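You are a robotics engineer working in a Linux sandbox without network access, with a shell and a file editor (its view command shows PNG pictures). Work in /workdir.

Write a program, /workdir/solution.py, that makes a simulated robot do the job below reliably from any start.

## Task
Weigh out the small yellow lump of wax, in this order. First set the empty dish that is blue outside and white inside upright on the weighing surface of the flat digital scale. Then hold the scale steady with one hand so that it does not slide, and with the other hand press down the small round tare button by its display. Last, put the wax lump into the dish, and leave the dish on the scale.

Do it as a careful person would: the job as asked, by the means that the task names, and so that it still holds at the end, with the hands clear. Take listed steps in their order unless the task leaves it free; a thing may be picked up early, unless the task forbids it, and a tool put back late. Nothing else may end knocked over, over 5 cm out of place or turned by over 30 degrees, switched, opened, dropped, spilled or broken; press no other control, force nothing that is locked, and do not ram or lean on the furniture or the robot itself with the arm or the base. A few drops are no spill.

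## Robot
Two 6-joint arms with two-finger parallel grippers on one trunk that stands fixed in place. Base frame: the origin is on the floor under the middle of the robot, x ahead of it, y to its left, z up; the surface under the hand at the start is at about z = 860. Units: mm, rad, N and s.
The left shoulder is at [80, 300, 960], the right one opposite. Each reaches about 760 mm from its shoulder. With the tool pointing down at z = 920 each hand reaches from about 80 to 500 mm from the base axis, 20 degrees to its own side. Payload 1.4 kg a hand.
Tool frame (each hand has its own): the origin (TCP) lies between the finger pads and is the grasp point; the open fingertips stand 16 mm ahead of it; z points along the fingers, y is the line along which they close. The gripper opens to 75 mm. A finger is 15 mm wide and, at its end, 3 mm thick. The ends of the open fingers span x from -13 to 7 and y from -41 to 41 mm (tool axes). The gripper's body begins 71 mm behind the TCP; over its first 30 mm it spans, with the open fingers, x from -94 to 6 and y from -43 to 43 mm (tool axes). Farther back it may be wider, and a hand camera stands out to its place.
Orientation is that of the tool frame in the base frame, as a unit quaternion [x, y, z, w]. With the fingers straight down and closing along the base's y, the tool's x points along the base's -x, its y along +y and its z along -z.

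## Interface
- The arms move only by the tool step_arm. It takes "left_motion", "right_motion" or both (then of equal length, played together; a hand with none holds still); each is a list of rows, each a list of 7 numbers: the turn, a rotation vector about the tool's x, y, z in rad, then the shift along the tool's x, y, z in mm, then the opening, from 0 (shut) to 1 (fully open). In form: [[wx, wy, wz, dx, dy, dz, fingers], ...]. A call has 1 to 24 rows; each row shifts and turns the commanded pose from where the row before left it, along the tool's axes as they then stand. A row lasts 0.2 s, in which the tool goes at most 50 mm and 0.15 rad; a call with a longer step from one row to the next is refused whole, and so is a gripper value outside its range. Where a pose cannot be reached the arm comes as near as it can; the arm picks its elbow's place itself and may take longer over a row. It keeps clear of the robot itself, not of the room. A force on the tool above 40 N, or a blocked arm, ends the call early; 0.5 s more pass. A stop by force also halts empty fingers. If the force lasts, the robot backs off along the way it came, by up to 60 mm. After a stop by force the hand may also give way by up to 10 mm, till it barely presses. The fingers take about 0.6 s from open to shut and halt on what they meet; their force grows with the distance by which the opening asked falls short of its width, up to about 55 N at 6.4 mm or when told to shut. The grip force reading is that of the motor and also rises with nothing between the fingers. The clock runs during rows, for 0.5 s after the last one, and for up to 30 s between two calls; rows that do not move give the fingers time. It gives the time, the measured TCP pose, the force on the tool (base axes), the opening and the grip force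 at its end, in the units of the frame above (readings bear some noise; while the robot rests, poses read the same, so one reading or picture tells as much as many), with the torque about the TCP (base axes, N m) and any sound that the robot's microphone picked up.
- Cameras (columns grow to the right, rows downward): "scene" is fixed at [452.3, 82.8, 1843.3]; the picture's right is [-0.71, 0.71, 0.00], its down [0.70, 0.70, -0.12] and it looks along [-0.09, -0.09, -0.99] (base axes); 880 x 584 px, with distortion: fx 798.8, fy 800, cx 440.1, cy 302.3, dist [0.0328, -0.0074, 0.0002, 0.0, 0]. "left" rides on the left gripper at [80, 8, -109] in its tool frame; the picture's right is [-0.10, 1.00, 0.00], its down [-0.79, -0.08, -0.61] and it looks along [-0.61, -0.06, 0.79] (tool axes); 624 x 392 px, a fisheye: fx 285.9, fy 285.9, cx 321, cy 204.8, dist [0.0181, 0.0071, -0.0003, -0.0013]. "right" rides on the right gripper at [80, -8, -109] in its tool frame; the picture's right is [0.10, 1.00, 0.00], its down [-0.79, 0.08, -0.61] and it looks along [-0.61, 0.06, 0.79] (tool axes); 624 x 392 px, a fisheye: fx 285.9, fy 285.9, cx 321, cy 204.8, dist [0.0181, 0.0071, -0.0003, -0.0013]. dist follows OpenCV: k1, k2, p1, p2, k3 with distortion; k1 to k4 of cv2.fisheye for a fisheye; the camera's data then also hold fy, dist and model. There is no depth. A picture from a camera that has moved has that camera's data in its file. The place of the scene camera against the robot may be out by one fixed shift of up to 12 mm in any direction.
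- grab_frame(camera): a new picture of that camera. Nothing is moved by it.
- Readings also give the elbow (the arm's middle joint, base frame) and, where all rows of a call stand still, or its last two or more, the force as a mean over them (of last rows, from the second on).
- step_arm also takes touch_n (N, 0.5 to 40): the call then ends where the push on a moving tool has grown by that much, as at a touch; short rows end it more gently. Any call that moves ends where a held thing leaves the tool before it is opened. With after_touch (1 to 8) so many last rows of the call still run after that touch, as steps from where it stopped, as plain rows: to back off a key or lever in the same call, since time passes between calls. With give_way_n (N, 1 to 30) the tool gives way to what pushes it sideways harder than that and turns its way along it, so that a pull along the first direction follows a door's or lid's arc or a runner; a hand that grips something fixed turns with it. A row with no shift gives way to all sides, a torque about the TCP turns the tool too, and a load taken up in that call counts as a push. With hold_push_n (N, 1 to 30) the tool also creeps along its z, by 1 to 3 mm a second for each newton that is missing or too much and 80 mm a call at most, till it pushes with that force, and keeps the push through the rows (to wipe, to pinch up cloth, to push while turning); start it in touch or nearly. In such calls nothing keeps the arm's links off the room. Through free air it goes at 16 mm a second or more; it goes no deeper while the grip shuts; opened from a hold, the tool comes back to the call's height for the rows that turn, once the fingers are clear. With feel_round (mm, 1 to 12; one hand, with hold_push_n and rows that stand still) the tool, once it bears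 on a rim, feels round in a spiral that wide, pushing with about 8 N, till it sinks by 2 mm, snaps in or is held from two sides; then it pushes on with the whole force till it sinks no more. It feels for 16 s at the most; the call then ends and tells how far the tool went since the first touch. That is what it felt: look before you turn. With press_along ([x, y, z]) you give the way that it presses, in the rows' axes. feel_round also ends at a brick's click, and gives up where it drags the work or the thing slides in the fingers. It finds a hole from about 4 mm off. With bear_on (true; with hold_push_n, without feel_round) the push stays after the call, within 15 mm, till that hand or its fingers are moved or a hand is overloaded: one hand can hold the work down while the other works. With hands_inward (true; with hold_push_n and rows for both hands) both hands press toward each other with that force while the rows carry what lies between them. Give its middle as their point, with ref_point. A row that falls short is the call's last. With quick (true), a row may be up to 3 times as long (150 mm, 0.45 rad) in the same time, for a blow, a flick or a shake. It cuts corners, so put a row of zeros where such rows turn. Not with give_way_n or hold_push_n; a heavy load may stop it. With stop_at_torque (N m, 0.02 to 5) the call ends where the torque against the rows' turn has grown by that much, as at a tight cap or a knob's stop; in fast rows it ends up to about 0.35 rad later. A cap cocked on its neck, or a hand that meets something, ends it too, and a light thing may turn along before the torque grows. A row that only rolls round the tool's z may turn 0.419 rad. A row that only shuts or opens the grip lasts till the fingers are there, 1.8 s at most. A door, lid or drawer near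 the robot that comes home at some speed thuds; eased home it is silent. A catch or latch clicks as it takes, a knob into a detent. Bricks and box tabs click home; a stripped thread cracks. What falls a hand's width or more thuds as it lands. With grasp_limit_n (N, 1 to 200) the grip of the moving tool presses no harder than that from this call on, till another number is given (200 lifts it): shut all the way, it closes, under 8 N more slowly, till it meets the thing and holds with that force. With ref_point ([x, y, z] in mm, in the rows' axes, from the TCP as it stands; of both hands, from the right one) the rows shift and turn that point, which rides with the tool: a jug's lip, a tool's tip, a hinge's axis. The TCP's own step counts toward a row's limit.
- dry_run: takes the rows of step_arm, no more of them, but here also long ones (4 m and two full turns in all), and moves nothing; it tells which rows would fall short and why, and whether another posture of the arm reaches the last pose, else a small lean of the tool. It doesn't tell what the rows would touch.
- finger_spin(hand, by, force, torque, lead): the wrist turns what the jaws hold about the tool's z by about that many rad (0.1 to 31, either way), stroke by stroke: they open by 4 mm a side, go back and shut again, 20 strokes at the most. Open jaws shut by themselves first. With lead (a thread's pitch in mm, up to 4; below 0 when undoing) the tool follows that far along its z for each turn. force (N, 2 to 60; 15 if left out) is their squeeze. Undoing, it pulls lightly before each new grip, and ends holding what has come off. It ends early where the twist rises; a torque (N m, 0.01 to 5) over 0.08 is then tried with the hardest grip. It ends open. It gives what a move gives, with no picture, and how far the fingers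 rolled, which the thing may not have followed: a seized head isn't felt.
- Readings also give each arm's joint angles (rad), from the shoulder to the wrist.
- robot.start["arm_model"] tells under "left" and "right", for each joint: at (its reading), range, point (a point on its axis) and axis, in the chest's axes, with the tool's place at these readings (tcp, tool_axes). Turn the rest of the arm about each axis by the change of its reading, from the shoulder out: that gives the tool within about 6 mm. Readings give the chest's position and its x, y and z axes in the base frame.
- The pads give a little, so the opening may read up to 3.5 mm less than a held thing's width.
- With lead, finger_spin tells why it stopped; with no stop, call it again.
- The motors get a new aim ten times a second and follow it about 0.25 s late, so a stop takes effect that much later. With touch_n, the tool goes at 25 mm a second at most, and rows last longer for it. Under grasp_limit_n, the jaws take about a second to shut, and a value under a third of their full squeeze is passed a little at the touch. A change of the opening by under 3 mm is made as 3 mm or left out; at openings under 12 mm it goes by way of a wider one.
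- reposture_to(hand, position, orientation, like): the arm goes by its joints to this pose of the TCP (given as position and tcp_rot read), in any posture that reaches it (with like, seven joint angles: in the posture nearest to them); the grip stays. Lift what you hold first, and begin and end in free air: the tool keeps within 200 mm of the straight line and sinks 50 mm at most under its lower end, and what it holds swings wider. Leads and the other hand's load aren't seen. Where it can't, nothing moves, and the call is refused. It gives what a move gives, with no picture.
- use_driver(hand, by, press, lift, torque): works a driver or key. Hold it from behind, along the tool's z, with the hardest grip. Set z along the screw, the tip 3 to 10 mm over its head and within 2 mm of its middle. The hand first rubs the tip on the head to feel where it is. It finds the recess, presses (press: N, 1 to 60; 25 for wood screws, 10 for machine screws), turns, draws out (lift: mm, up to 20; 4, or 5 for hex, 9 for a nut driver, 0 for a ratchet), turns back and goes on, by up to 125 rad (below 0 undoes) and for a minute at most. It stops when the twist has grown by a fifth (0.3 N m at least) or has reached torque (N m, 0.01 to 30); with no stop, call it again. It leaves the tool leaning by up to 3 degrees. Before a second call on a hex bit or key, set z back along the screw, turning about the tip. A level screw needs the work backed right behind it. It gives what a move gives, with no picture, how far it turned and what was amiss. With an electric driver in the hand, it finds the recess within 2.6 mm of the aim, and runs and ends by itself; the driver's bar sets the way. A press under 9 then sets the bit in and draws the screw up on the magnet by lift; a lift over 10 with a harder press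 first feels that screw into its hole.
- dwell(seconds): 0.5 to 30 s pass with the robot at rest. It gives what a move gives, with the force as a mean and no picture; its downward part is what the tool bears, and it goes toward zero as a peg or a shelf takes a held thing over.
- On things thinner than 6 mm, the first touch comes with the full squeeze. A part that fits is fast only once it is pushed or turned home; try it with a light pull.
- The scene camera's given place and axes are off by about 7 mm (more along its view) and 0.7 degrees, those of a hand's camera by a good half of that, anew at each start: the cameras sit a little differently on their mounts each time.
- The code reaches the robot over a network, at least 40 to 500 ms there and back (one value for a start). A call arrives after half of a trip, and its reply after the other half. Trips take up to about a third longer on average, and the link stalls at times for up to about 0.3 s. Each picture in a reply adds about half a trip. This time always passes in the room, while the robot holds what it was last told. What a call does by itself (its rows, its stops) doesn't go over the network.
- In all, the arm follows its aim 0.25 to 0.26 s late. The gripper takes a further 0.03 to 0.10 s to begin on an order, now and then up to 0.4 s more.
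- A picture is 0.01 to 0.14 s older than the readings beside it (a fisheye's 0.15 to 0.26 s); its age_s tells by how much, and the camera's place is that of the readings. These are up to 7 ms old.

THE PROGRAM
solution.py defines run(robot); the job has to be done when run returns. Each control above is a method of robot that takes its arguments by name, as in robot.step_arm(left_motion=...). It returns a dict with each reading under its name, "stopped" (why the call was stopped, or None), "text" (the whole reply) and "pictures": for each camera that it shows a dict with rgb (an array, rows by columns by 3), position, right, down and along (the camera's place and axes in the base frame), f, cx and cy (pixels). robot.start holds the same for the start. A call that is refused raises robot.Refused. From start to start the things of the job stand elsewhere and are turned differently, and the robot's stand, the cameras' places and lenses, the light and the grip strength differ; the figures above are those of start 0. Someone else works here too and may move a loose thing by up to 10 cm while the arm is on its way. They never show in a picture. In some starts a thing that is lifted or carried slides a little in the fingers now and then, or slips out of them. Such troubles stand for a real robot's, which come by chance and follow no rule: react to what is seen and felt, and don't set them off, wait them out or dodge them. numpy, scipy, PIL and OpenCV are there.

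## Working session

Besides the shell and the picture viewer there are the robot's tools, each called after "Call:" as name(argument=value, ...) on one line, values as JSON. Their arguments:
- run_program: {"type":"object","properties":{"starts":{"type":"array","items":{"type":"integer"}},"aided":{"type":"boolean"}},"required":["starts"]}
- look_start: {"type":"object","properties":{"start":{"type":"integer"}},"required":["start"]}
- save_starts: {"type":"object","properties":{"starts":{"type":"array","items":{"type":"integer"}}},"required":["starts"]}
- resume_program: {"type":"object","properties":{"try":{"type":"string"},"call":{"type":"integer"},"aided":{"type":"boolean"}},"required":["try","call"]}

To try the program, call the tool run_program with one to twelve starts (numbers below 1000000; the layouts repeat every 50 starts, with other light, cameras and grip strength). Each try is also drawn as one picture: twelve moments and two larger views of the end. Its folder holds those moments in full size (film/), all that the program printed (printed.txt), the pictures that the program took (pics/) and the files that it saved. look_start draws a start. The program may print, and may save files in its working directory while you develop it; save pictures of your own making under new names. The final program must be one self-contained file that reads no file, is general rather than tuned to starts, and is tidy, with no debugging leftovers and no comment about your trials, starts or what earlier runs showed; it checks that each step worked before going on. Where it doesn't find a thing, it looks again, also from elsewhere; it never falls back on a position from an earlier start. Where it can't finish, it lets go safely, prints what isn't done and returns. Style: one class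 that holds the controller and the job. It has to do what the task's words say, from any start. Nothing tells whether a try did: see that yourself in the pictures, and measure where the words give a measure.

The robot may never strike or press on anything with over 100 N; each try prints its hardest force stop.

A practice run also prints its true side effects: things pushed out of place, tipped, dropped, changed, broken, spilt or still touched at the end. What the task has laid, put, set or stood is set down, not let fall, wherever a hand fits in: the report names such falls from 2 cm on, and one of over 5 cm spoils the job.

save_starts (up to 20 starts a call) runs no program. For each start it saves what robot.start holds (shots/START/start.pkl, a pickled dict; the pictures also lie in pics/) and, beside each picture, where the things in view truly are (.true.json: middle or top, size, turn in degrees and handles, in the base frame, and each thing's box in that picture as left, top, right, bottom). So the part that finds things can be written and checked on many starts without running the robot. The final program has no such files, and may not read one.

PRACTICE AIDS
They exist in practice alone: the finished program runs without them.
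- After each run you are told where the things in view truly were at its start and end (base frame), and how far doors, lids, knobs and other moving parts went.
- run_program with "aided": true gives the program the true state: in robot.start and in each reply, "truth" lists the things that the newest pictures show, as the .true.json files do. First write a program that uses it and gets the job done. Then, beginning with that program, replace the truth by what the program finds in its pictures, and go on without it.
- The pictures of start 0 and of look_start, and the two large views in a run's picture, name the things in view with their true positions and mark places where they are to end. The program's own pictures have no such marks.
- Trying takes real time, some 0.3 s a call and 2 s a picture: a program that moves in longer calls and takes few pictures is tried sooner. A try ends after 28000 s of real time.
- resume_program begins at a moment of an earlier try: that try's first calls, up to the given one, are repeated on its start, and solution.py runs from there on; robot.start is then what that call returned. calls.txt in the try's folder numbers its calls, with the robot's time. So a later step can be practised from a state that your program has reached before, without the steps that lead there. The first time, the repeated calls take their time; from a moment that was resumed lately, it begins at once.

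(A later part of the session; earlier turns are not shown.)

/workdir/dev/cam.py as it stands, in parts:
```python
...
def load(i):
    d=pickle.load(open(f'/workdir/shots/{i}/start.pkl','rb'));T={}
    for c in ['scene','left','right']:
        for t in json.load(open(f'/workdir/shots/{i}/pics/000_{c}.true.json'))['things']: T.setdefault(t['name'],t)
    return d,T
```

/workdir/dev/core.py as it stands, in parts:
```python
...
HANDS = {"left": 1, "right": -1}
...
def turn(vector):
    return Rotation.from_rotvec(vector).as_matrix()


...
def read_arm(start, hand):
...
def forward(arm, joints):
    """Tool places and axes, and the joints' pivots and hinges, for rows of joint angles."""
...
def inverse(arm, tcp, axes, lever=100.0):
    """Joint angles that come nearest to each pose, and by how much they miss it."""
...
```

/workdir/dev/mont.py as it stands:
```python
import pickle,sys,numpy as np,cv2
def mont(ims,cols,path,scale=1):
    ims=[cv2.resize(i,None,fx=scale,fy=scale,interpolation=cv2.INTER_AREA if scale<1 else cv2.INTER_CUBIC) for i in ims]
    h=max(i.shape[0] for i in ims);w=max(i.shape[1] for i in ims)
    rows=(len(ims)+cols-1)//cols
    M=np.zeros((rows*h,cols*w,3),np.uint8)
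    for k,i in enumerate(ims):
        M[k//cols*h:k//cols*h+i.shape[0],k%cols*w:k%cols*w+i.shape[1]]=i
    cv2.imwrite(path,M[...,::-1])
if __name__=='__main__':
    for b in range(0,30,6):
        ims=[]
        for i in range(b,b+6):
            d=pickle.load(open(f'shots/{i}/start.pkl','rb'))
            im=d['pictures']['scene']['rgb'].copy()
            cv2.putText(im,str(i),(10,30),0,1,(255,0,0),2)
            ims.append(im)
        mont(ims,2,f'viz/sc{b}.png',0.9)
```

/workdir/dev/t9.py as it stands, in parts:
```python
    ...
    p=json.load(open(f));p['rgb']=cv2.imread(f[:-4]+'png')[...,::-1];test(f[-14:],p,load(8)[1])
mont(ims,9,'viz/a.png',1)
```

Call:
run_program(starts=[0], aided=true)

```text
start 0: the program ran to its end; ended at 192 s after 96 calls; force stops 0; side effects: none; picture: runs/008_start0/film.png
truly, at the start (base frame, mm): weighing dish middle [492.0, 168.0, 875.0], turned 171.0 degrees; pigment scale pan top [518.0, -23.0, 878.0], turned -95.0 degrees; pigment scale middle [500.0, -21.0, 869.0], turned -95.0 degrees; pigment scale tare button middle [409.0, -68.0, 879.0], slid to -0.0 (shut 0.0, open 2.0); wax lump middle [504.0, -311.0, 865.0], turned -34.0 degrees; white tissue middle [747.0, -174.0, 861.0], its own corners [[718.0, -100.0, 861.0], [677.0, -212.0, 860.0], [775.0, -248.0, 860.0], [816.0, -136.0, 862.0]], 100% lying open; pigment spoon middle [750.0, 325.0, 867.0], turned 5.0 degrees; lilac tissue middle [749.0, -153.0, 860.0], its own corners [[727.0, -76.0, 860.0], [676.0, -184.0, 860.0], [771.0, -229.0, 860.0], [822.0, -121.0, 860.0]], 100% lying open; recipe card middle [480.0, -680.0, 860.0], its own corners [[438.0, -619.0, 860.0], [447.0, -746.0, 860.0], [522.0, -741.0, 860.0], [513.0,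 -614.0, 860.0]], 100% lying open; batch stamp middle [630.0, -620.0, 899.0], turned -90.0 degrees; birch painting panel middle [780.0, -420.0, 869.0], turned -94.0 degrees; navy jar lid middle [784.0, 181.0, 865.0], turned -90.0 degrees; granite grinding slab middle [765.0, 485.0, 870.0], turned -87.0 degrees; red-stained jar lid middle [747.0, 63.0, 865.0], turned 90.0 degrees; pencil middle [771.0, -92.0, 863.0], turned 157.0 degrees
truly, at the end (base frame, mm): weighing dish middle [455.0, -30.0, 893.0], turned 126.0 degrees; pigment scale pan top [518.0, -23.0, 878.0], turned -95.0 degrees; pigment scale middle [500.0, -21.0, 869.0], turned -95.0 degrees; pigment scale tare button middle [409.0, -68.0, 879.0], slid to -0.0 (shut 0.0, open 2.0); wax lump middle [456.0, -31.0, 891.0], turned -2.0 degrees; recipe card middle [480.0, -680.0, 860.0], its own corners [[438.0, -619.0, 860.0], [447.0, -746.0, 860.0], [522.0, -741.0, 860.0], [513.0, -614.0, 860.0]], 100% lying open; ink pad middle [530.0, -850.0, 868.0], turned -90.0 degrees; porcelain muller middle [685.0, 660.0, 911.0], turned -90.0 degrees
truly, parts that move: pigment scale tare button slides from 0 (shut) to 2 (open) mm: -0 at the start, -0 to 2 on the way, -0 at the end
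Done
```

View /workdir/runs/008_start0/film.png

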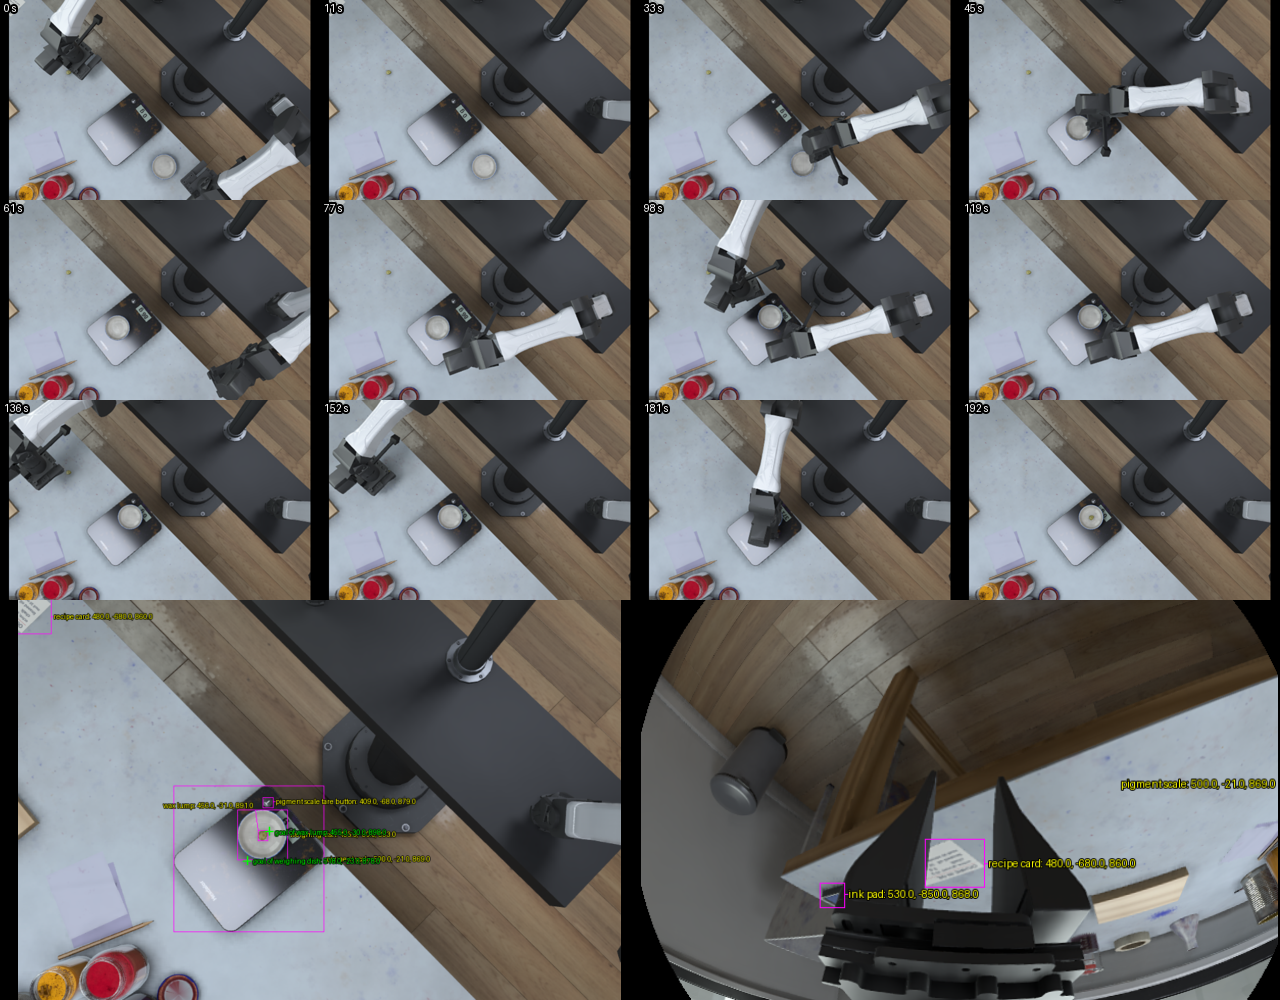

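```bash
cd /workdir; cut -c1-230 runs/008_start0/trace.txt
```

```text
  camera_shift  -> [-8.   1.4  0.6]
  camera_shift  -> [ 0.5  1.4 -2.3]
withdraw 
    move left [396.  299.9 955. ] 
      #1 t2.0 l 6  [394.6 299.6 949.5] F [ 0.   0.4 -2.9] g 74.9 0.1  
    move left [300. 520. 965.] R(slant 12 hd 40 x[-0.7 -0.6 -0.2]) 
      #2 t5.4 l 14  [298.9 517.5 967.7] F [-0.8 -2.9 -1.3] g 74.9 0.0  
    move right [ 397.7 -299.1  955. ] 
      #3 t7.2 r 6  [ 396.8 -299.5  948.9] F [-0.5  0.7 -1. ] g 74.9 0.1  
    move right [ 300. -520.  965.] R(slant 12 hd -40 x[-0.7  0.6 -0.2]) 
      #4 t10.7 r 14  [ 298.9 -517.1  966.8] F [-0.3  1.  -2.6] g 74.9 0.0  
survey scale dish 
      #5 look scene [('g dish', [492.0, 168.0, 875.0], 0), ('x lump', [504.0, -311.0, 865.0], 0), (' scale', [500.0, -21.0, 869.0], 0), ('button', [409.0, -68.0, 879.0], -0.0)]
  fit SCALE -> <at=[518.5 -26.4 873.2] yaw=-1.67 mark=0.84 share=0.98>
  fit SCALE -> <at=[347.2  -9.9 879. ] yaw=1.48 mark=0.34 share=0.38>
  fit SCALE -> <at=[826.4  -0.8 875.7] yaw=-0.42 mark=0.28 share=0.32>
  text_width  -> 29.00
  fit DISH -> <at=[512.2 163.2 885.2] yaw=0.00 mark=0.93 share=1.00>
  fit DISH -> <at=[822.3 -48.7 881.5] yaw=0.00 mark=0.55 share=0.80>
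  fit DISH -> <at=[846.9 -55.1 888.5] yaw=0.00 mark=0.30 share=0.36>
  find_wax  -> <at=[ 519.4 -312.5  880. ] yaw=0.00>
place_dish 
  rim_posture  -> <tcp=[474.  174.3 888. ] axes=R(slant 26 hd -17 x[ 0.3  1.  -0. ]) cost=22.87>
  rim_posture  -> <tcp=[487.    6.2 906. ] axes=R(slant 26 hd -35 x[ 0.6  0.8 -0. ]) cost=27.91>
  rim_posture  -> <tcp=[489.5 130.1 888. ] axes=R(slant 28 hd 56 x[ 0.8 -0.6 -0. ]) cost=27.57>
  rim_posture  -> <tcp=[484.4 -57.2 906. ] axes=R(slant 26 hd 30 x[ 0.5 -0.9 -0. ]) cost=27.90>
      #6 t15.7 l 4  [299.2 517.9 968.1] F [-2.2 -1.9 -1.2] g 28.1 0.1  
  rim_posture  -> <tcp=[474.  174.3 888. ] axes=R(slant 26 hd -17 x[ 0.3  1.  -0. ]) cost=22.87>
    move left [439.  184.9 963. ] R(slant 26 hd -17 x[ 0.3  1.  -0. ]) {'within': 8.0, 'pace': 30.0}
      #7 t21.2 l 24  [400.8 278.4 966.2] F [0.6 0.8 1.3] g 28.1 0.1  
      #8 t24.6 l 14  [438.6 189.4 963.9] F [-2.9  1.9 -1.7] g 28.1 0.1  
      #9 look left [('g dish', [492.0, 168.0, 875.0], 0), ('x lump', [504.0, -311.0, 865.0], 0), (' scale', [500.0, -21.0, 869.0], 0), ('button', [409.0, -68.0, 879.0], -0.0)]
  fit DISH -> <at=[491.3 171.3 879.2] yaw=0.00 mark=0.85 share=1.00>
      tip in thing [-44.6  22.   71.3]
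  rim_posture  -> <tcp=[453.4 182.7 877.2] axes=R(slant 26 hd -17 x[ 0.3  1.  -0. ]) cost=22.85>
    move left [438.4 187.1 909.2] R(slant 26 hd -17 x[ 0.3  1.  -0. ]) {'within': 8.0, 'pace': 30.0}
      #10 t26.7 l 5  [442.1 185.8 914.4] F [-0.4  0.   1.5] g 28.1 0.0  
      #11 look left [('g dish', [492.0, 168.0, 875.0], 0), ('x lump', [504.0, -311.0, 865.0], 0), (' scale', [500.0, -21.0, 869.0], 0), ('button', [409.0, -68.0, 879.0], -0.0)]
  fit DISH -> <at=[490.2 170.3 880.8] yaw=0.00 mark=0.81 share=1.00>
      tip in thing [-39.9  19.3  20.2]
    move left [443.  184.4 898.6] R(slant 26 hd -17 x[ 0.3  1.  -0. ]) {'within': 3.0}
      #12 t28.4 l 3  [442.3 184.6 897.6] F [-0.2  0.6  1.9] g 28.1 0.1  
    move left [452.2 181.6 878.8] R(slant 26 hd -17 x[ 0.3  1.  -0. ]) {'within': 3.0, 'pace': 8.0}
      #13 t30.2 l 6  [451.5 181.9 878.6] F [-0.1  0.6  1.6] g 28.1 0.2  
      #14 t32.6 l 4 {'grasp_limit_n': 25} [453.4 180.4 878.7] F [0.3 0.  1.2] g 10.3 26.1  
    move left [453.4 180.4 916.7] {'within': 4.0, 'pace': 15.0}
      #15 t34.5 l 6  [446.1 183.3 901.5] F [-0.3  0.7 -2.8] g 10.3 26.6  
      #16 t35.9 l 4  [452.5 179.9 916.8] F [-0.1  0.9 -3. ] g 10.3 26.0  
  rim_posture  -> <tcp=[503.5  -5.2 906. ] axes=R(slant 26 hd -35 x[ 0.6  0.8 -0. ]) cost=22.92>
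    move left [469.5 118.2 916.8] R(slant 26 hd -23 x[ 0.4  0.9 -0. ]) {'pace': 18.0}
      #17 t38.0 l 7  [471.1 119.3 925.8] F [-3.6  3.  -0.8] g 10.3 26.5  
    move left [486.5  56.5 916.8] R(slant 26 hd -29 x[ 0.5  0.9 -0. ]) {'pace': 18.0}
      #18 t40.2 l 8  [486.8  57.2 918.2] F [-3.9  3.  -1.9] g 10.3 26.3  
    move left [503.5  -5.2 916.8] R(slant 26 hd -35 x[ 0.6  0.8 -0. ]) {'pace': 18.0}
      #19 t42.4 l 8  [503.7  -5.2 916.8] F [-6.6  5.6 -2.7] g 10.3 26.0  
      #20 look left [('g dish', [532.0, -40.0, 913.0], 6), ('x lump', [504.0, -311.0, 865.0], 0), (' scale', [500.0, -21.0, 869.0], 0), ('button', [409.0, -68.0, 879.0], -0.0)]
  fit SCALE -> <at=[496.9 -17.6 872. ] yaw=-1.63 mark=0.53 share=0.83>
      tip in thing [-14.6  14.8  31.3]
  rim_posture  -> <tcp=[482.4   4.  900. ] axes=R(slant 26 hd -35 x[ 0.6  0.8 -0. ]) cost=22.91>
    move left [482.4   4.  916.8] R(slant 26 hd -35 x[ 0.6  0.8 -0. ]) {'pace': 18.0}
      #21 t44.6 l 4  [483.6   2.3 909.2] F [ 4.7 -2.2  0.2] g 10.3 26.1  
      #22 look left [('g dish', [512.0, -33.0, 904.0], 5), ('x lump', [504.0, -311.0, 865.0], 0), (' scale', [500.0, -21.0, 869.0], 0), ('button', [409.0, -68.0, 879.0], -0.0)]
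  fit SCALE -> <at=[497.9 -17.4 872.1] yaw=-1.63 mark=0.51 share=0.77>
      tip in thing [-20.6  -6.9  23.5]
set_down left 20 
bear_down left 1 20 
      #23 t49.1 l 16 {'hold_push_n': 1} [489.7  -2.8 898.2] F [ 1.5 -0.7  2.2] g 10.3 25.9  
      #24 t50.7 l 4  [489.5  -2.4 896.7] F [-0.6  0.3  1.3] g 25.1 0.0  
    move left [479.8   4.4 941.7] {'pace': 12.0}
      #25 t53.0 l 8  [477.6   8.3 924.3] F [ 0.   0.8 -3.1] g 25.1 0.2  
      #26 t54.6 l 5  [478.6   4.2 941.6] F [ 1.6  0.  -2.3] g 25.1 0.1  
withdraw 
    move left [475.7   6.2 955. ] 
      #27 t55.8 l 3  [476.2   6.5 955.2] F [-0.1  1.5 -2.6] g 25.1 0.1  
    move left [300. 520. 965.] R(slant 12 hd 40 x[-0.7 -0.6 -0.2]) 
      #28 t61.2 l 24  [366.2 329.5 965.4] F [-1.3 -0.3 -1.4] g 25.1 0.0  
      #29 t65.5 l 18  [297.8 516.2 966.3] F [-1.5 -2.6 -1.6] g 25.1 0.0  
survey scale dish 
      #30 look scene [('g dish', [513.0, -37.0, 893.0], 0), ('x lump', [504.0, -311.0, 865.0], 0), (' scale', [500.0, -21.0, 869.0], 0), ('button', [409.0, -68.0, 879.0], -0.0)]
  fit SCALE -> <at=[518.5 -26.4 873.4] yaw=-1.66 mark=0.84 share=0.98>
  fit SCALE -> <at=[347.3 -10.  879. ] yaw=1.48 mark=0.34 share=0.38>
  fit SCALE -> <at=[457.5 -20.7 872.3] yaw=1.47 mark=0.29 share=0.34>
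  text_width  -> 41.00
  fit DISH -> <at=[530.2 -42.8 907.1] yaw=0.00 mark=0.85 share=1.00>
  fit DISH -> <at=[822.5 -49.  881.6] yaw=0.00 mark=0.54 share=0.74>
  fit DISH -> <at=[846.8 -58.  887.1] yaw=0.00 mark=0.30 share=0.34>
  find_wax  -> <at=[ 519.4 -312.4  880. ] yaw=0.00>
tare 
  two_hand_postures  -> (<tcp=[440.2  41.7 892.6] axes=R(slant 14 hd -80 x[-0.9 -0.4  0.1]) cost=4.77>,<tcp=[425.5 -75.6 895.6] axes=R(slant 14 hd 77 x[-0.9  0.5  0.1]) cost=4.73>)
      #31 t71.3 l 4 {'grasp_limit_n': 25} [298.1 516.1 966.4] F [-1.  -0.7 -1.2] g 0.0 40.0  
    move left [437.1  59.  962.6] R(slant 14 hd -80 x[-0.9 -0.4  0.1]) {'within': 8.0, 'pace': 30.0}
      #32 t76.7 l 24  [437.7  63.4 964.9] F [-6.5  3.1 -2.4] g 0.0 39.8  
      #33 t77.5 l 1  [437.7  63.3 965. ] F [-6.1  4.  -2.9] g 0.0 40.7  
      #34 look left [('g dish', [513.0, -37.0, 893.0], 0), ('x lump', [504.0, -311.0, 865.0], 0), (' scale', [500.0, -21.0, 869.0], 0), ('button', [409.0, -68.0, 879.0], -0.0)]
  fit SCALE -> <at=[505.7 -19.2 882.2] yaw=-1.61 mark=0.72 share=0.97>
      tip in thing [-73.2 -75.9  68.6]
    move left [423.2  51.8 926.8] R(slant 14 hd -80 x[-0.9 -0.4  0.1]) {'within': 8.0, 'pace': 30.0}
      #35 t79.6 l 4  [423.4  50.6 919.3] F [-2.3  1.7 -1.4] g 0.0 39.9  
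      #36 look left [('g dish', [457.0, -33.0, 893.0], 0), ('x lump', [504.0, -311.0, 865.0], 0), (' scale', [500.0, -21.0, 869.0], 0), ('button', [409.0, -68.0, 879.0], -0.0)]
  fit SCALE -> <at=[504.9 -17.5 881.1] yaw=-1.62 mark=0.68 share=0.96>
      tip in thing [-57.9 -89.4  24. ]
    move left [424.   46.5 904.8] R(slant 14 hd -80 x[-0.9 -0.4  0.1]) {'within': 2.5, 'pace': 10.0}
      #37 t81.9 l 5  [424.6  46.5 907.7] F [ 4.1 -1.4  0.6] g 0.0 40.3  
      #38 t83.2 l 3  [424.   45.2 907.3] F [ 2.9 -1.1  1.2] g 0.0 39.4  
      #39 t84.4 l 3  [423.9  46.3 904.6] F [ 3.6 -1.9  0.8] g 0.0 40.3  
bear_down left 4 9 {'bear_on': True}
      #40 t87.8 l 13 {'hold_push_n': 4, 'bear_on': True} [424.1  46.1 896.6] F [ 3.6 -1.6  6. ] g 0.0 40.5  
      #41 t92.7 r 4 {'grasp_limit_n': 25} [ 300.1 -519.   968.7] F [ 1.  -1.4  0.5] g 0.0 0.1  
    move right [421.6 -92.7 965.6] R(slant 14 hd 77 x[-0.9  0.5  0.1]) {'within': 8.0, 'pace': 30.0}
      #42 t97.9 r 23  [423.3 -96.3 968.7] F [-3.8 -1.3 -0.5] g 0.0 0.0  
      #43 look right [('g dish', [457.0, -33.0, 893.0], 0), ('x lump', [504.0, -311.0, 865.0], 0), (' scale', [500.0, -21.0, 869.0], 0), ('button', [409.0, -68.0, 879.0], -0.0)]
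  fit SCALE -> <at=[507.6 -22.1 878.1] yaw=-1.73 mark=0.69 share=0.93>
      tip in thing [ 81.5 -76.2  76.3]
    move right [410.3 -72.2 923.7] R(slant 14 hd 77 x[-0.9  0.5  0.1]) {'within': 8.0, 'pace': 30.0}
      #44 t100.2 r 5  [410.7 -71.3 927. ] F [2.9 0.6 2. ] g 0.0 0.0  
      #45 look right [('g dish', [457.0, -33.0, 893.0], 0), ('x lump', [504.0, -311.0, 865.0], 0), (' scale', [500.0, -21.0, 869.0], 0), ('button', [409.0, -68.0, 879.0], -0.0)]
  fit SCALE -> <at=[505.3 -22.6 878.7] yaw=-1.73 mark=0.68 share=0.96>
      tip in thing [ 58.  -90.9  34.2]
    move right [409.6 -65.8 905.3] R(slant 14 hd 77 x[-0.9  0.5  0.1]) {'within': 2.5, 'pace': 10.0}
      #46 t102.6 r 6  [410.4 -66.1 906.7] F [-0.1 -1.6  1.7] g 0.0 0.1  
bear_down right 5 9 
      #47 t105.8 r 13 {'hold_push_n': 5} [409.7 -65.6 896.2] F [2.4 0.1 7.4] g 0.0 0.0  
      #48 look right [('g dish', [457.0, -33.0, 893.0], 0), ('x lump', [504.0, -311.0, 865.0], 0), (' scale', [500.0, -21.0, 869.0], 0), ('button', [409.0, -68.0, 877.0], 2.0)]
    move right [409.7 -65.6 926.2] {'within': 6.0, 'pace': 15.0}
      #49 t107.6 r 5  [408.3 -66.6 910.2] F [-4.7 -2.3 -0.7] g 0.0 0.0  
      #50 t109.0 r 4  [408.5 -64.7 920.1] F [ 0.1 -1.  -1.8] g 0.0 0.0  
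      #51 t110.3 r 3  [410.  -64.9 927.2] F [ 2.9  0.9 -0.9] g 0.0 0.1  
      #52 look right [('g dish', [457.0, -33.0, 893.0], 0), ('x lump', [504.0, -311.0, 865.0], 0), (' scale', [500.0, -21.0, 869.0], 0), ('button', [409.0, -68.0, 879.0], -0.0)]
withdraw 
    move right [409.2 -68.4 955. ] 
      #53 t111.9 r 4  [407.8 -67.5 953.3] F [-0.4  1.2 -2.1] g 0.0 0.1  
    move right [ 300. -520.  965.] R(slant 12 hd -40 x[-0.7  0.6 -0.2]) 
      #54 t117.3 r 24  [ 299.7 -517.8  968.3] F [-0.4  0.5  0.4] g 0.0 0.0  
    move left [422.1  53.3 955. ] 
      #55 t118.9 l 5  [418.6  51.4 932. ] F [-0.5 -0.5 -2.1] g 0.0 40.4  
      #56 t120.4 l 4  [423.   52.9 956. ] F [-0.9 -0.8 -1.8] g 0.0 40.1  
    move left [300. 520. 965.] R(slant 12 hd 40 x[-0.7 -0.6 -0.2]) 
      #57 t125.8 l 24  [302.4 519.5 967.6] F [-4.  -4.5 -1.6] g 0.0 40.2  
      #58 t126.6 l 1  [302.4 519.5 967.7] F [-3.  -1.9 -1.5] g 0.0 40.5  
survey scale dish text 
      #59 look scene [('g dish', [457.0, -33.0, 893.0], 0), ('x lump', [504.0, -311.0, 865.0], 0), (' scale', [500.0, -21.0, 869.0], 0), ('button', [409.0, -68.0, 879.0], -0.0)]
  fit SCALE -> <at=[518.5 -26.4 873.4] yaw=-1.66 mark=0.76 share=0.90>
  fit SCALE -> <at=[825.5  -0.5 875.9] yaw=-0.42 mark=0.28 share=0.31>
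  fit SCALE -> <at=[801.2  10.6 878.2] yaw=-0.42 mark=0.25 share=0.26>
  text_width  -> 28.50
  fit DISH -> <at=[474.3 -38.4 907.3] yaw=0.00 mark=0.60 share=0.83>
  fit DISH -> <at=[822.6 -49.  881.3] yaw=0.00 mark=0.54 share=0.78>
  fit DISH -> <at=[846.6 -58.1 887. ] yaw=0.00 mark=0.31 share=0.39>
  find_wax  -> <at=[ 519.5 -312.4  880. ] yaw=0.00>
place_wax 
  pinch_posture  -> <tcp=[ 514.4 -310.4  879.8] axes=R(slant 45 hd -53 x[-0.4  0.6 -0.7]) cost=1501.58>
  pinch_posture  -> <tcp=[469.9 -34.8 900.1] axes=R(slant 24 hd -39 x[-0.7  0.6 -0.4]) cost=24.18>
  pinch_posture  -> <tcp=[ 519.5 -318.5  880.5] axes=R(slant 6 hd -2 x[-1.   0.  -0.1]) cost=4.38>
  pinch_posture  -> <tcp=[471.4 -40.1 900. ] axes=R(slant 15 hd 32 x[-0.8 -0.5 -0.3]) cost=9.78>
      #60 t131.8 r 4  [ 299.9 -518.1  968.4] F [-1.8  2.2 -1.3] g 50.2 0.0  
  pinch_posture  -> <tcp=[ 519.5 -318.5  875.5] axes=R(slant 6 hd -2 x[-1.   0.  -0.1]) cost=4.38>
    move right [ 512.1 -318.2  945.5] R(slant 6 hd -2 x[-1.   0.  -0.1]) {'within': 8.0, 'pace': 30.0}
      #61 t135.7 r 16  [ 513.  -322.3  948.2] F [-7.4 -0.2 -2.5] g 50.2 0.1  
      #62 look right [('g dish', [457.0, -33.0, 893.0], 0), ('x lump', [504.0, -311.0, 865.0], 0), (' scale', [500.0, -21.0, 869.0], 0), ('button', [409.0, -68.0, 879.0], -0.0)]
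  find_wax  -> <at=[ 507.9 -309.5  865. ] yaw=0.00>
  pinch_posture  -> <tcp=[ 507.6 -309.5  875.3] axes=R(slant 3 hd -1 x[-1.   0.  -0.1]) cost=2.58>
    move right [ 506.  -309.5  905.3] R(slant 3 hd -1 x[-1.   0.  -0.1]) {'within': 8.0, 'pace': 30.0}
      #63 t137.6 r 5  [ 504.4 -309.1  904.6] F [-0.8 -0.9  0.1] g 50.2 0.1  
      #64 look right [('g dish', [457.0, -33.0, 893.0], 0), ('x lump', [504.0, -311.0, 865.0], 0), (' scale', [500.0, -21.0, 869.0], 0), ('button', [409.0, -68.0, 879.0], -0.0)]
  find_wax  -> <at=[ 505.2 -309.8  865. ] yaw=0.00>
    move right [ 505.  -309.8  893.3] R(slant 3 hd -1 x[-1.   0.  -0.1]) {'within': 4.0}
      #65 t139.0 r 3  [ 505.1 -309.2  893.9] F [ 0.8 -1.   1.2] g 50.2 0.1  
bear_down right 2 18 
      #66 t142.8 r 16 {'hold_push_n': 2} [ 506.5 -309.3  875.9] F [7.  0.6 5.8] g 50.2 0.0  
      #67 look right [('g dish', [457.0, -33.0, 893.0], 0), ('x lump', [504.0, -311.0, 865.0], 0), (' scale', [500.0, -21.0, 869.0], 0), ('button', [409.0, -68.0, 879.0], -0.0)]
  find_wax  -> <at=[ 503.6 -310.   865.6] yaw=0.00>
    move right [ 506.5 -309.3  881.9] {'within': 4.0}
      #68 t144.3 r 3  [ 506.  -308.9  876.1] F [-5.9  0.  -0.7] g 50.2 0.1  
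      #69 t145.5 r 3  [ 505.7 -309.   881.4] F [-7.5  0.3 -2. ] g 50.2 0.0  
    move right [ 503.2 -310.   881.9] R(slant 3 hd -4 x[-1.   0.  -0.1]) {'within': 2.0, 'pace': 10.0}
      #70 t146.7 r 3  [ 503.9 -310.   877. ] F [ 7.5 -0.6  2.1] g 50.2 0.0  
      #71 t147.9 r 3  [ 502.7 -310.   877.4] F [ 4.  -0.3 -0.1] g 50.2 0.1  
      #72 t149.2 r 3  [ 503.1 -310.   883.1] F [6.2 0.3 0. ] g 50.2 0.0  
bear_down right 1 6 
      #73 t152.2 r 12 {'hold_push_n': 1} [ 502.1 -309.6  876.8] F [ 6.9 -0.8  3. ] g 50.2 0.2  
      #74 look right [('g dish', [457.0, -33.0, 893.0], 0), ('x lump', [504.0, -311.0, 865.0], 0), (' scale', [500.0, -21.0, 869.0], 0), ('button', [409.0, -68.0, 879.0], -0.0)]
  find_wax  -> <at=[ 503.  -310.7  866.4] yaw=0.00>
      #75 t156.2 r 4 {'grasp_limit_n': 8} [ 503.4 -310.4  876.6] F [-0.2  0.6  0.1] g 16.0 7.7  
    move right [ 503.4 -310.4  912.6] {'within': 4.0, 'pace': 15.0}
      #76 t158.1 r 6  [ 502.1 -310.9  910.6] F [-5.2  0.  -1.2] g 16.0 6.9  
  pinch_posture  -> <tcp=[471.4 -40.1 900. ] axes=R(slant 15 hd 32 x[-0.8 -0.5 -0.3]) cost=9.78>
    move right [ 495.1 -248.8  910.6] R(slant 8 hd 14 x[-1.  -0.2 -0.1]) {'pace': 18.0}
      #77 t160.2 r 7  [ 495.7 -250.   905.2] F [5.4 0.6 0.7] g 16.0 7.5  
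    move right [ 488.  -186.7  910.6] R(slant 12 hd 24 x[-0.9 -0.4 -0.2]) {'pace': 18.0}
      #78 t162.2 r 7  [ 487.9 -185.3  909.8] F [5.1 1.3 1.1] g 16.0 7.2  
    move right [ 481.  -124.6  910.6] R(slant 15 hd 32 x[-0.8 -0.5 -0.3]) {'pace': 18.0}
      #79 t164.2 r 7  [ 480.9 -125.4  912.5] F [5.8 2.8 1.4] g 16.0 7.3  
    move right [ 480.9 -125.4  942.5] {'within': 6.0, 'pace': 15.0}
      #80 t165.9 r 5  [ 479.4 -126.   939.3] F [-0.4 -0.4 -2.7] g 16.0 7.4  
      #81 look right [('g dish', [457.0, -33.0, 893.0], 0), ('x lump', [483.0, -128.0, 926.0], 10), (' scale', [500.0, -21.0, 869.0], 0), ('button', [409.0, -68.0, 879.0], -0.0)]
  fit DISH -> <at=[461.9 -29.4 910.8] yaw=0.00 mark=0.86 share=0.98>
      tip in thing [ 15.9 -97.7  12.5]
    move right [459.  -31.2 939.3] R(slant 15 hd 32 x[-0.8 -0.5 -0.3]) {'within': 4.0, 'pace': 15.0}
      #82 t169.3 r 12  [458.9 -30.2 950.9] F [-5.9 -4.8 -1.6] g 16.0 8.0  
      #83 t170.8 r 4  [459.  -30.8 940.6] F [-3.5 -3.3 -0.9] g 16.0 7.5  
      #84 look right [('g dish', [457.0, -33.0, 893.0], 0), ('x lump', [464.0, -34.0, 927.0], 10), (' scale', [500.0, -21.0, 869.0], 0), ('button', [409.0, -68.0, 879.0], -0.0)]
  fit DISH -> <at=[454.8 -28.1 911.6] yaw=0.00 mark=0.73 share=0.98>
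      tip in thing [ 2.6 -3.7 12.9]
    move right [452.  -29.9 939.3] R(slant 15 hd 32 x[-0.8 -0.5 -0.3]) {'within': 4.0, 'pace': 15.0}
      #85 t172.4 r 3  [451.3 -31.2 926.1] F [6.2 3.1 0.1] g 16.0 7.4  
      #86 t173.8 r 4  [453.3 -29.6 941.1] F [5.1 2.8 1.9] g 16.0 7.2  
      #87 look right [('g dish', [457.0, -33.0, 893.0], 0), ('x lump', [458.0, -33.0, 926.0], 10), (' scale', [500.0, -21.0, 869.0], 0), ('button', [409.0, -68.0, 879.0], -0.0)]
  fit DISH -> <at=[454.7 -28.4 912.5] yaw=0.00 mark=0.72 share=1.00>
      tip in thing [-3.  -2.2 12.5]
    move right [451.9 -30.2 939.3] R(slant 15 hd 32 x[-0.8 -0.5 -0.3]) {'within': 4.0, 'pace': 15.0}
      #88 t175.5 r 3  [451.7 -30.5 940.5] F [ 3.8  1.8 -0.9] g 16.0 7.1  
    move right [451.9 -30.2 916.6] R(slant 15 hd 32 x[-0.8 -0.5 -0.3]) {'within': 4.0, 'pace': 10.0}
      #89 t177.3 r 6  [452.1 -29.8 917.1] F [6.4 3.6 0.8] g 16.0 7.5  
set_down right 12 
bear_down right 1 12 
      #90 t180.8 r 14 {'hold_push_n': 1} [451.8 -29.7 906.3] F [7.8 5.2 4.9] g 16.0 7.6  
      #91 t182.4 r 4  [452.6 -30.3 906.7] F [5.9 2.5 2.9] g 30.8 0.1  
    move right [447.3 -33.5 951.7] {'pace': 12.0}
      #92 t184.6 r 8  [447.  -33.8 943.8] F [ 0.1 -0.8 -2.2] g 30.8 0.2  
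withdraw 
    move right [445.7 -34.6 955. ] 
      #93 t185.8 r 3  [445.7 -34.4 955.3] F [-1.5 -0.9 -1.9] g 30.8 0.1  
    move right [ 300. -520.  965.] R(slant 12 hd -40 x[-0.7  0.6 -0.2]) 
      #94 t191.2 r 24  [ 296.9 -513.6  966.6] F [-4.4  4.1 -3.1] g 30.8 0.0  
      #95 t192.3 r 2  [ 296.6 -516.9  967.3] F [-2.2  2.7 -3. ] g 30.8 0.1  
survey scale dish wax 
      #96 look scene [('g dish', [455.0, -30.0, 893.0], 0), ('x lump', [456.0, -31.0, 891.0], 0), (' scale', [500.0, -21.0, 869.0], 0), ('button', [409.0, -68.0, 879.0], -0.0)]
  fit SCALE -> <at=[518.5 -26.3 873.8] yaw=-1.66 mark=0.75 share=0.89>
  fit SCALE -> <at=[484.5 -23.2 873.9] yaw=-1.66 mark=0.34 share=0.39>
  fit SCALE -> <at=[825.5  -0.5 876.3] yaw=-0.42 mark=0.28 share=0.31>
  text_width  -> 29.00
  fit DISH -> <at=[472.5 -35.9 910. ] yaw=0.00 mark=0.61 share=0.91>
  fit DISH -> <at=[822.5 -49.  881.6] yaw=0.00 mark=0.55 share=0.76>
  fit DISH -> <at=[847.2 -58.4 885. ] yaw=0.00 mark=0.31 share=0.36>
  find_wax  -> <at=[474.4 -37.2 880. ] yaw=0.00>
```

```bash
cd /workdir; cat > dev/t11.py <<'E'
import sys,pickle;sys.path.insert(0,'dev')
exec(open('dev/core.py').read())
from cam import load
np.set_printoptions(precision=1,suppress=True,linewidth=200)
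def lags(run,start):
    d,T=load(start);L=pickle.load(open(run+'/log.pkl','rb'));out=[]
    arms={h:read_arm(d,h) for h in HANDS};cmd={h:(arms[h].tcp.copy(),arms[h].axes.copy()) for h in HANDS};ok=dict.fromkeys(HANDS,True);qp={h:arms[h].zero for h in HANDS}
    for a in arms.values(): a.limits=a.limits+[-.08,.08];a.limits[2,0]-=.25
    for e in L:
        if e[0]!='step': continue
        kw,r=e[2],e[3];h='left' if 'left_motion' in kw else 'right';a=arms[h]
        if 'hold_push_n' in kw: ok[h]=False
        p,R=cmd[h]
        for row in kw[h+'_motion']: p=p+R@row[3:6];R=R@turn(row[:3])
        cmd[h]=(p,R);q=np.array(r[h+'_joint angles'])[a.used]
        pm,Rm=np.array(r[h+'_position']),Rotation.from_quat(r[h+'_tcp_rot']).as_matrix()
        qq,_=inverse(a,np.array([p,pm]),np.array([R,Rm]));at,_,piv,hin=forward(a,q[None])
        tau=np.cross(hin[0],at-piv[0])@r[h+'_force']/1000+hin[0]@r[h+'_ft_torque']
        if ok[h]: out.append((e[1],h,qq[0]-qq[1],tau,q-qp[h],p-pm))
        qp[h]=q
    return out
if __name__=='__main__':
    for n,h,lag,tau,dq,dp in lags('runs/008_start0',0): print(n,h[0],'lag',lag*1000,'tau',tau*10,'dq',dq*1000,dp)
E
python3 dev/t11.py
```

```text
1 l lag [ -1.6 -13.   -6.5   1.5  -1.1  -0.3] tau [-1.   8.9  5.7 -1.6  0.5 -0.5] dq [   2.6  -27.3 -211.3  256.8    0.3    1.2] [1.3 0.4 5.5]
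2 l lag [-4.4  3.  -6.4 -6.6 -4.4 -1.2] tau [ 4.9  4.  10.1  6.6 -2.3  1. ] dq [-749. -272.  265. -226.  -27.  -37.] [1.9 2.8 0.8]
3 r lag [  1.1 -13.1  -9.2   5.4   0.4   0.5] tau [ 2.6  2.7  2.8  0.2 -1.4  0.1] dq [  -0.2  -28.9 -208.7  256.     0.8    0.4] [1.1 0.3 6.3]
4 r lag [-5.  -1.8 -8.9 -4.4 -7.  -1.2] tau [ 1.2  8.2  9.4  2.8 -0.5  0.7] dq [-745. -266.  260. -212.  -21.  -37.] [ 2.1 -2.6  2.9]
6 l lag [-3.6  2.8 -4.6 -6.4 -3.7 -2.4] tau [-0.2  3.9 10.9  7.6  0.7 -0.2] dq [-2.  0. -2. -2. -1.  0.] [1.6 2.4 0.4]
7 l lag [ 0.3  9.8 -4.3 -0.5  4.7 -4.8] tau [-3.1 -3.2 -4.5 -1.1  1.4 -0.1] dq [ 959. -215.  320. -342.  115. -913.] [ 1.5  0.5 -1.4]
8 l lag [ 0.8  8.3 -7.  -2.  -4.3 -9.8] tau [-4.3  6.  14.6  8.9  1.3  1.8] dq [ 209.  135.  -96.  -42.  -30. -494.] [ 2.2 -2.  -0.4]
10 l lag [ 1.9  8.9  9.2 -7.8 -3.4 -7.1] tau [ 0.3 -4.9 -3.4 -0.2  1.  -0.2] dq [   2.   64.  132. -201.   -5.   -3.] [-1.5 -0.7 -5.6]
12 l lag [ 1.2 10.4  2.9 -3.1 -4.4 -4.8] tau [-2.1 -6.7 -4.6 -0.7  2.  -0.3] dq [  2.  35.  26. -50.   0.   0.] [-1.  -0.8 -4.7]
13 l lag [ 0.9 10.6  3.5 -8.4 -5.3 -1. ] tau [-3.  -5.3 -3.3 -0.2  2.2  0.4] dq [ -2.  68.   0. -65.   0.  -4.] [-0.5 -1.1 -4.6]
14 l lag [-1.4  8.3  1.9  5.6 -7.4 -2.1] tau [-0.8 -4.3 -4.1 -1.2  1.2 -0.2] dq [  0.   4.  -1. -10.   0.   0.] [-2.4  0.4 -4.7]
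15 l lag [ -2.3 -14.6 -15.1  -2.3  -6.   -2. ] tau [-2.3 10.7 10.6  3.5 -0.3  0.5] dq [  2. -39. -74. 157.  -2.   0.] [ 5.5 -2.6 10.5]
16 l lag [  0.7 -16.6  -5.7 -18.7   6.7   0.5] tau [-3.5 12.  11.6  4.1  0.3  0.6] dq [ -4. -21. -22.   7.  -9.   0.] [ 6.  -1.8 10.6]
17 l lag [  2.8   6.6 -13.4  -7.5   6.8  -4.1] tau [-5.7  4.7 15.6 10.4  2.3  1.6] dq [ 108.  114. -173.   29.    7.    9.] [ 4.5 -2.8  3. ]
18 l lag [  1.8   9.3 -15.9  -5.9   2.3  -4.8] tau [-3.1 10.5 19.6 12.1  0.4  2.1] dq [  95.  178. -232.   79.    0.  -12.] [ 4.1 -3.6  1.9]
19 l lag [  1.3   7.5 -15.4  -6.3   1.4  -5.8] tau [-5.  17.6 30.9 21.3  0.9  4.2] dq [  71.  190. -295.  104.  -14.  -28.] [ 3.6 -3.6  2.4]
21 l lag [  0.7 -24.1  15.3 -27.4   4.1  -2.7] tau [ -4.3  -2.8 -13.3 -10.4   1.   -2.3] dq [ 12. -66. 131. -45.  -1.   0.] [ 2.5 -1.8  9.6]
41 r lag [-0.7  0.5 -4.5 -0.  -1.8 -0.1] tau [-0.8 -1.2 -5.3 -4.   0.1 -0.5] dq [-4. -1. -5. -3. -4.  0.] [ 0.9 -0.7  1. ]
42 r lag [  3.4  14.7 -11.8   8.8  -9.4   0.3] tau [ 3.2  1.4  9.9  9.2  0.  -1.6] dq [1100.  363. -447.  148. -174.  892.] [-0.7  2.8 -2.2]
44 r lag [ 4.   7.9  9.9 -9.2 -5.   6.9] tau [ -4.4  -8.1 -11.9  -6.1   0.9   0.9] dq [  61.    8.  157. -160.   -9.   54.] [-1.8  2.1 -5.2]
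46 r lag [ 8.7  9.7 10.4 -8.9  3.6 10.4] tau [-5.2 -5.9 -1.8  2.   1.2 -0.6] dq [ 11.  14.  59. -82.   0.  18.] [-2.9  2.4 -6.6]
```

```bash
cd /workdir; cat > dev/ov.py <<'E'
import sys,pickle,glob,numpy as np,cv2;sys.path.insert(0,'dev')
from mont import mont
run=glob.glob('runs/'+sys.argv[1]+'*')[0];want=[int(a) for a in sys.argv[2].split(',')] if len(sys.argv)>2 and sys.argv[2]!='all' else None
scale=float(sys.argv[3]) if len(sys.argv)>3 else .62
L=pickle.load(open(run+'/log.pkl','rb'));ims=[]
for e in L:
    if e[0]!='look' or (want and e[1] not in want) or (not want and e[2]=='scene'): continue
    im=cv2.imread(f'{run}/pics/{e[1]:03d}_{e[2]}.png')[...,::-1].copy()
    for f in L:
        if f[0]=='fit' and f[1]==e[1]:
            for q in f[2]: cv2.circle(im,tuple(np.round(q).astype(int)),1 if len(f[2])>1 else 2,(0,255,0) if f[3]>.55 else (255,0,0),-1)
    if e[2]!='scene': im=im[:330,50:574].copy()
    cv2.putText(im,f'{e[1]} {e[2]}',(5,25),0,.8,(255,0,0),2);ims.append(im)
mont(ims,min(len(ims),max(1,int(1650/(ims[0].shape[1]*scale)))),'viz/a.png',scale)
E
python3 dev/ov.py 008 all 0.75; python3 - <<'E'
import pickle,numpy as np
np.set_printoptions(precision=1,suppress=True,linewidth=200)
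J=[0,1,3,4,5,6]
for run in ['005_start8','005_start19','005_start20','005_start13','007_start8']:
    M=pickle.load(open(f'/workdir/runs/{run}/log.pkl','rb'))[1]
    for hand in('left','right'):
        rows=[];qp=None
        for tag,h,p,R,qc,r in M:
            if h!=hand or tag=='w3': continue
            q=np.array(r[h+'_joint angles'])[J]
            if qp is not None: rows.append((qc-q,q-qp))
            qp=q
            if run[:3]=='007' and len(rows)>2: break
        if len(rows)<4: continue
        lag,dq=np.array(rows).transpose(1,0,2)
        f=lambda m:np.array([np.median(lag[m[:,j],j]) if m[:,j].any() else np.nan for j in range(6)])*1000
        print(run,hand,'band',(f(dq>.03)-f(dq<-.03))/2,'mid',(f(dq>.03)+f(dq<-.03))/2)
E
```

```text
005_start8 left band [ 1.9 11.2 -1.   2.5  4.3  6.2] mid [-1.5  1.7 -4.9  2.2 -4.8 -2.8]
005_start8 right band [0.7 1.1 3.8 9.4 6.4 7.7] mid [  2.2  15.3 -21.1   8.    5.1   0.8]
005_start19 left band [ 2.9  6.  -0.9  1.9 -0.6  5.6] mid [-0.1  7.7 -3.   0.4 -3.8  2.8]
005_start19 right band [ 5.6  2.  -0.2  3.7  4.7  4.5] mid [ 0.1  6.   1.7 -2.4  4.1 -1.3]
005_start20 left band [ 3.1 10.4  9.5  3.3  4.2  3. ] mid [-1.1  2.5 -6.  -3.1 -4.8 -3.3]
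005_start20 right band [2.4 5.9 3.2 4.2 4.7 2.8] mid [  0.7  10.1 -13.9   2.9   0.1  -0.8]
005_start13 left band [3.  2.8 1.8 5.  1.4 3. ] mid [  0.7   6.9 -11.5   2.6  -2.6   0.5]
005_start13 right band [ 3.1 14.6 12.3 11.3  3.5  5.2] mid [ -0.7   4.5 -13.   10.2  -1.5   0.3][ WARN:0@0.010] global loadsave.cpp:275 findDecoder imread_('runs/008_start0/pics/009_left.png'): can't open/read file: check file path/integrity
Traceback (most recent call last):
  File "/workdir/dev/ov.py", line 8, in <module>
    im=cv2.imread(f'{run}/pics/{e[1]:03d}_{e[2]}.png')[...,::-1].copy()
       ~~~~~~~~~~~~~~~~~~~~~~~~~~~~~~~~~~~~~~~~~~~~~~~^^^^^^^^^^
TypeError: 'NoneType' object is not subscriptable
```

View /workdir/viz/a.png

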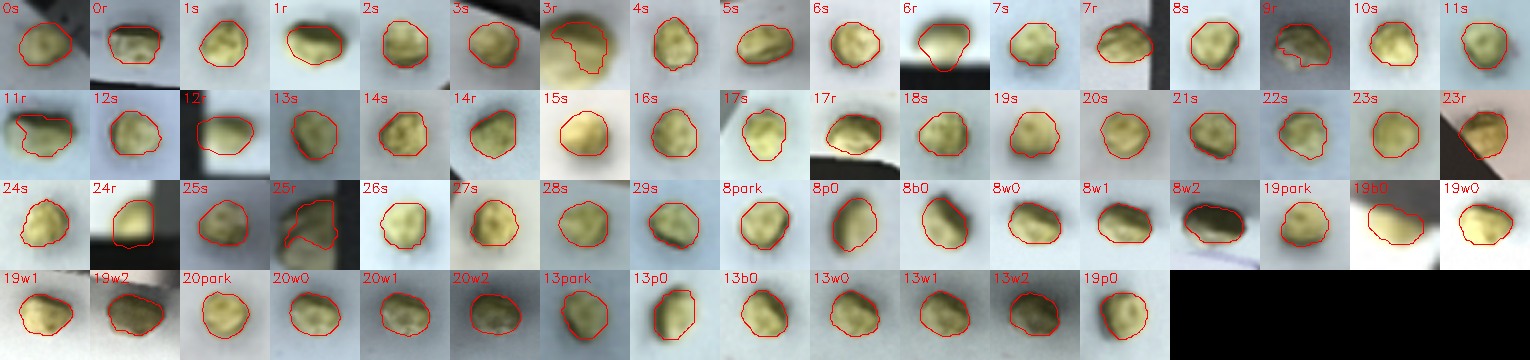

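```bash
cd /workdir; ls runs/008_start0/pics | grep png | tr '\n' ' '; head -12 runs/008_start0/calls.txt; rm viz/a.png; sed -i 's/{e\[1\]:03d}_/{e[1]:03d}_/' dev/ov.py
```

```text
000_left.png 000_right.png 000_scene.png 007_scene.png 012_left.png 015_left.png 026_left.png 029_left.png 040_scene.png 046_left.png 048_left.png 058_right.png 060_right.png 064_right.png 068_right.png 078_scene.png 082_right.png 084_right.png 087_right.png 096_right.png 104_right.png 108_right.png 111_right.png 122_scene.png 1 2.0 s step_arm
2 5.4 s step_arm
3 7.2 s step_arm
4 10.7 s step_arm
5 10.8 s grab_frame
6 15.7 s step_arm
7 21.2 s step_arm
8 24.6 s step_arm
9 24.7 s grab_frame
10 26.7 s step_arm
11 26.8 s grab_frame
12 28.4 s step_arm
```

```bash
cd /workdir; python3 - <<'E'
s=open('dev/ov.py').read()
s=s.replace("for e in L:\n    if e[0]!='look' or","files=iter(sorted(glob.glob(run+'/pics/*.png'))[3:])\nfor e in L:\n    if e[0]=='look': name=next(files)\n    if e[0]!='look' or")
s=s.replace("f'{run}/pics/{e[1]:03d}_{e[2]}.png'","name")
open('dev/ov.py','w').write(s)
E
python3 dev/ov.py 008 all 0.75
```

```text
(no output)
```

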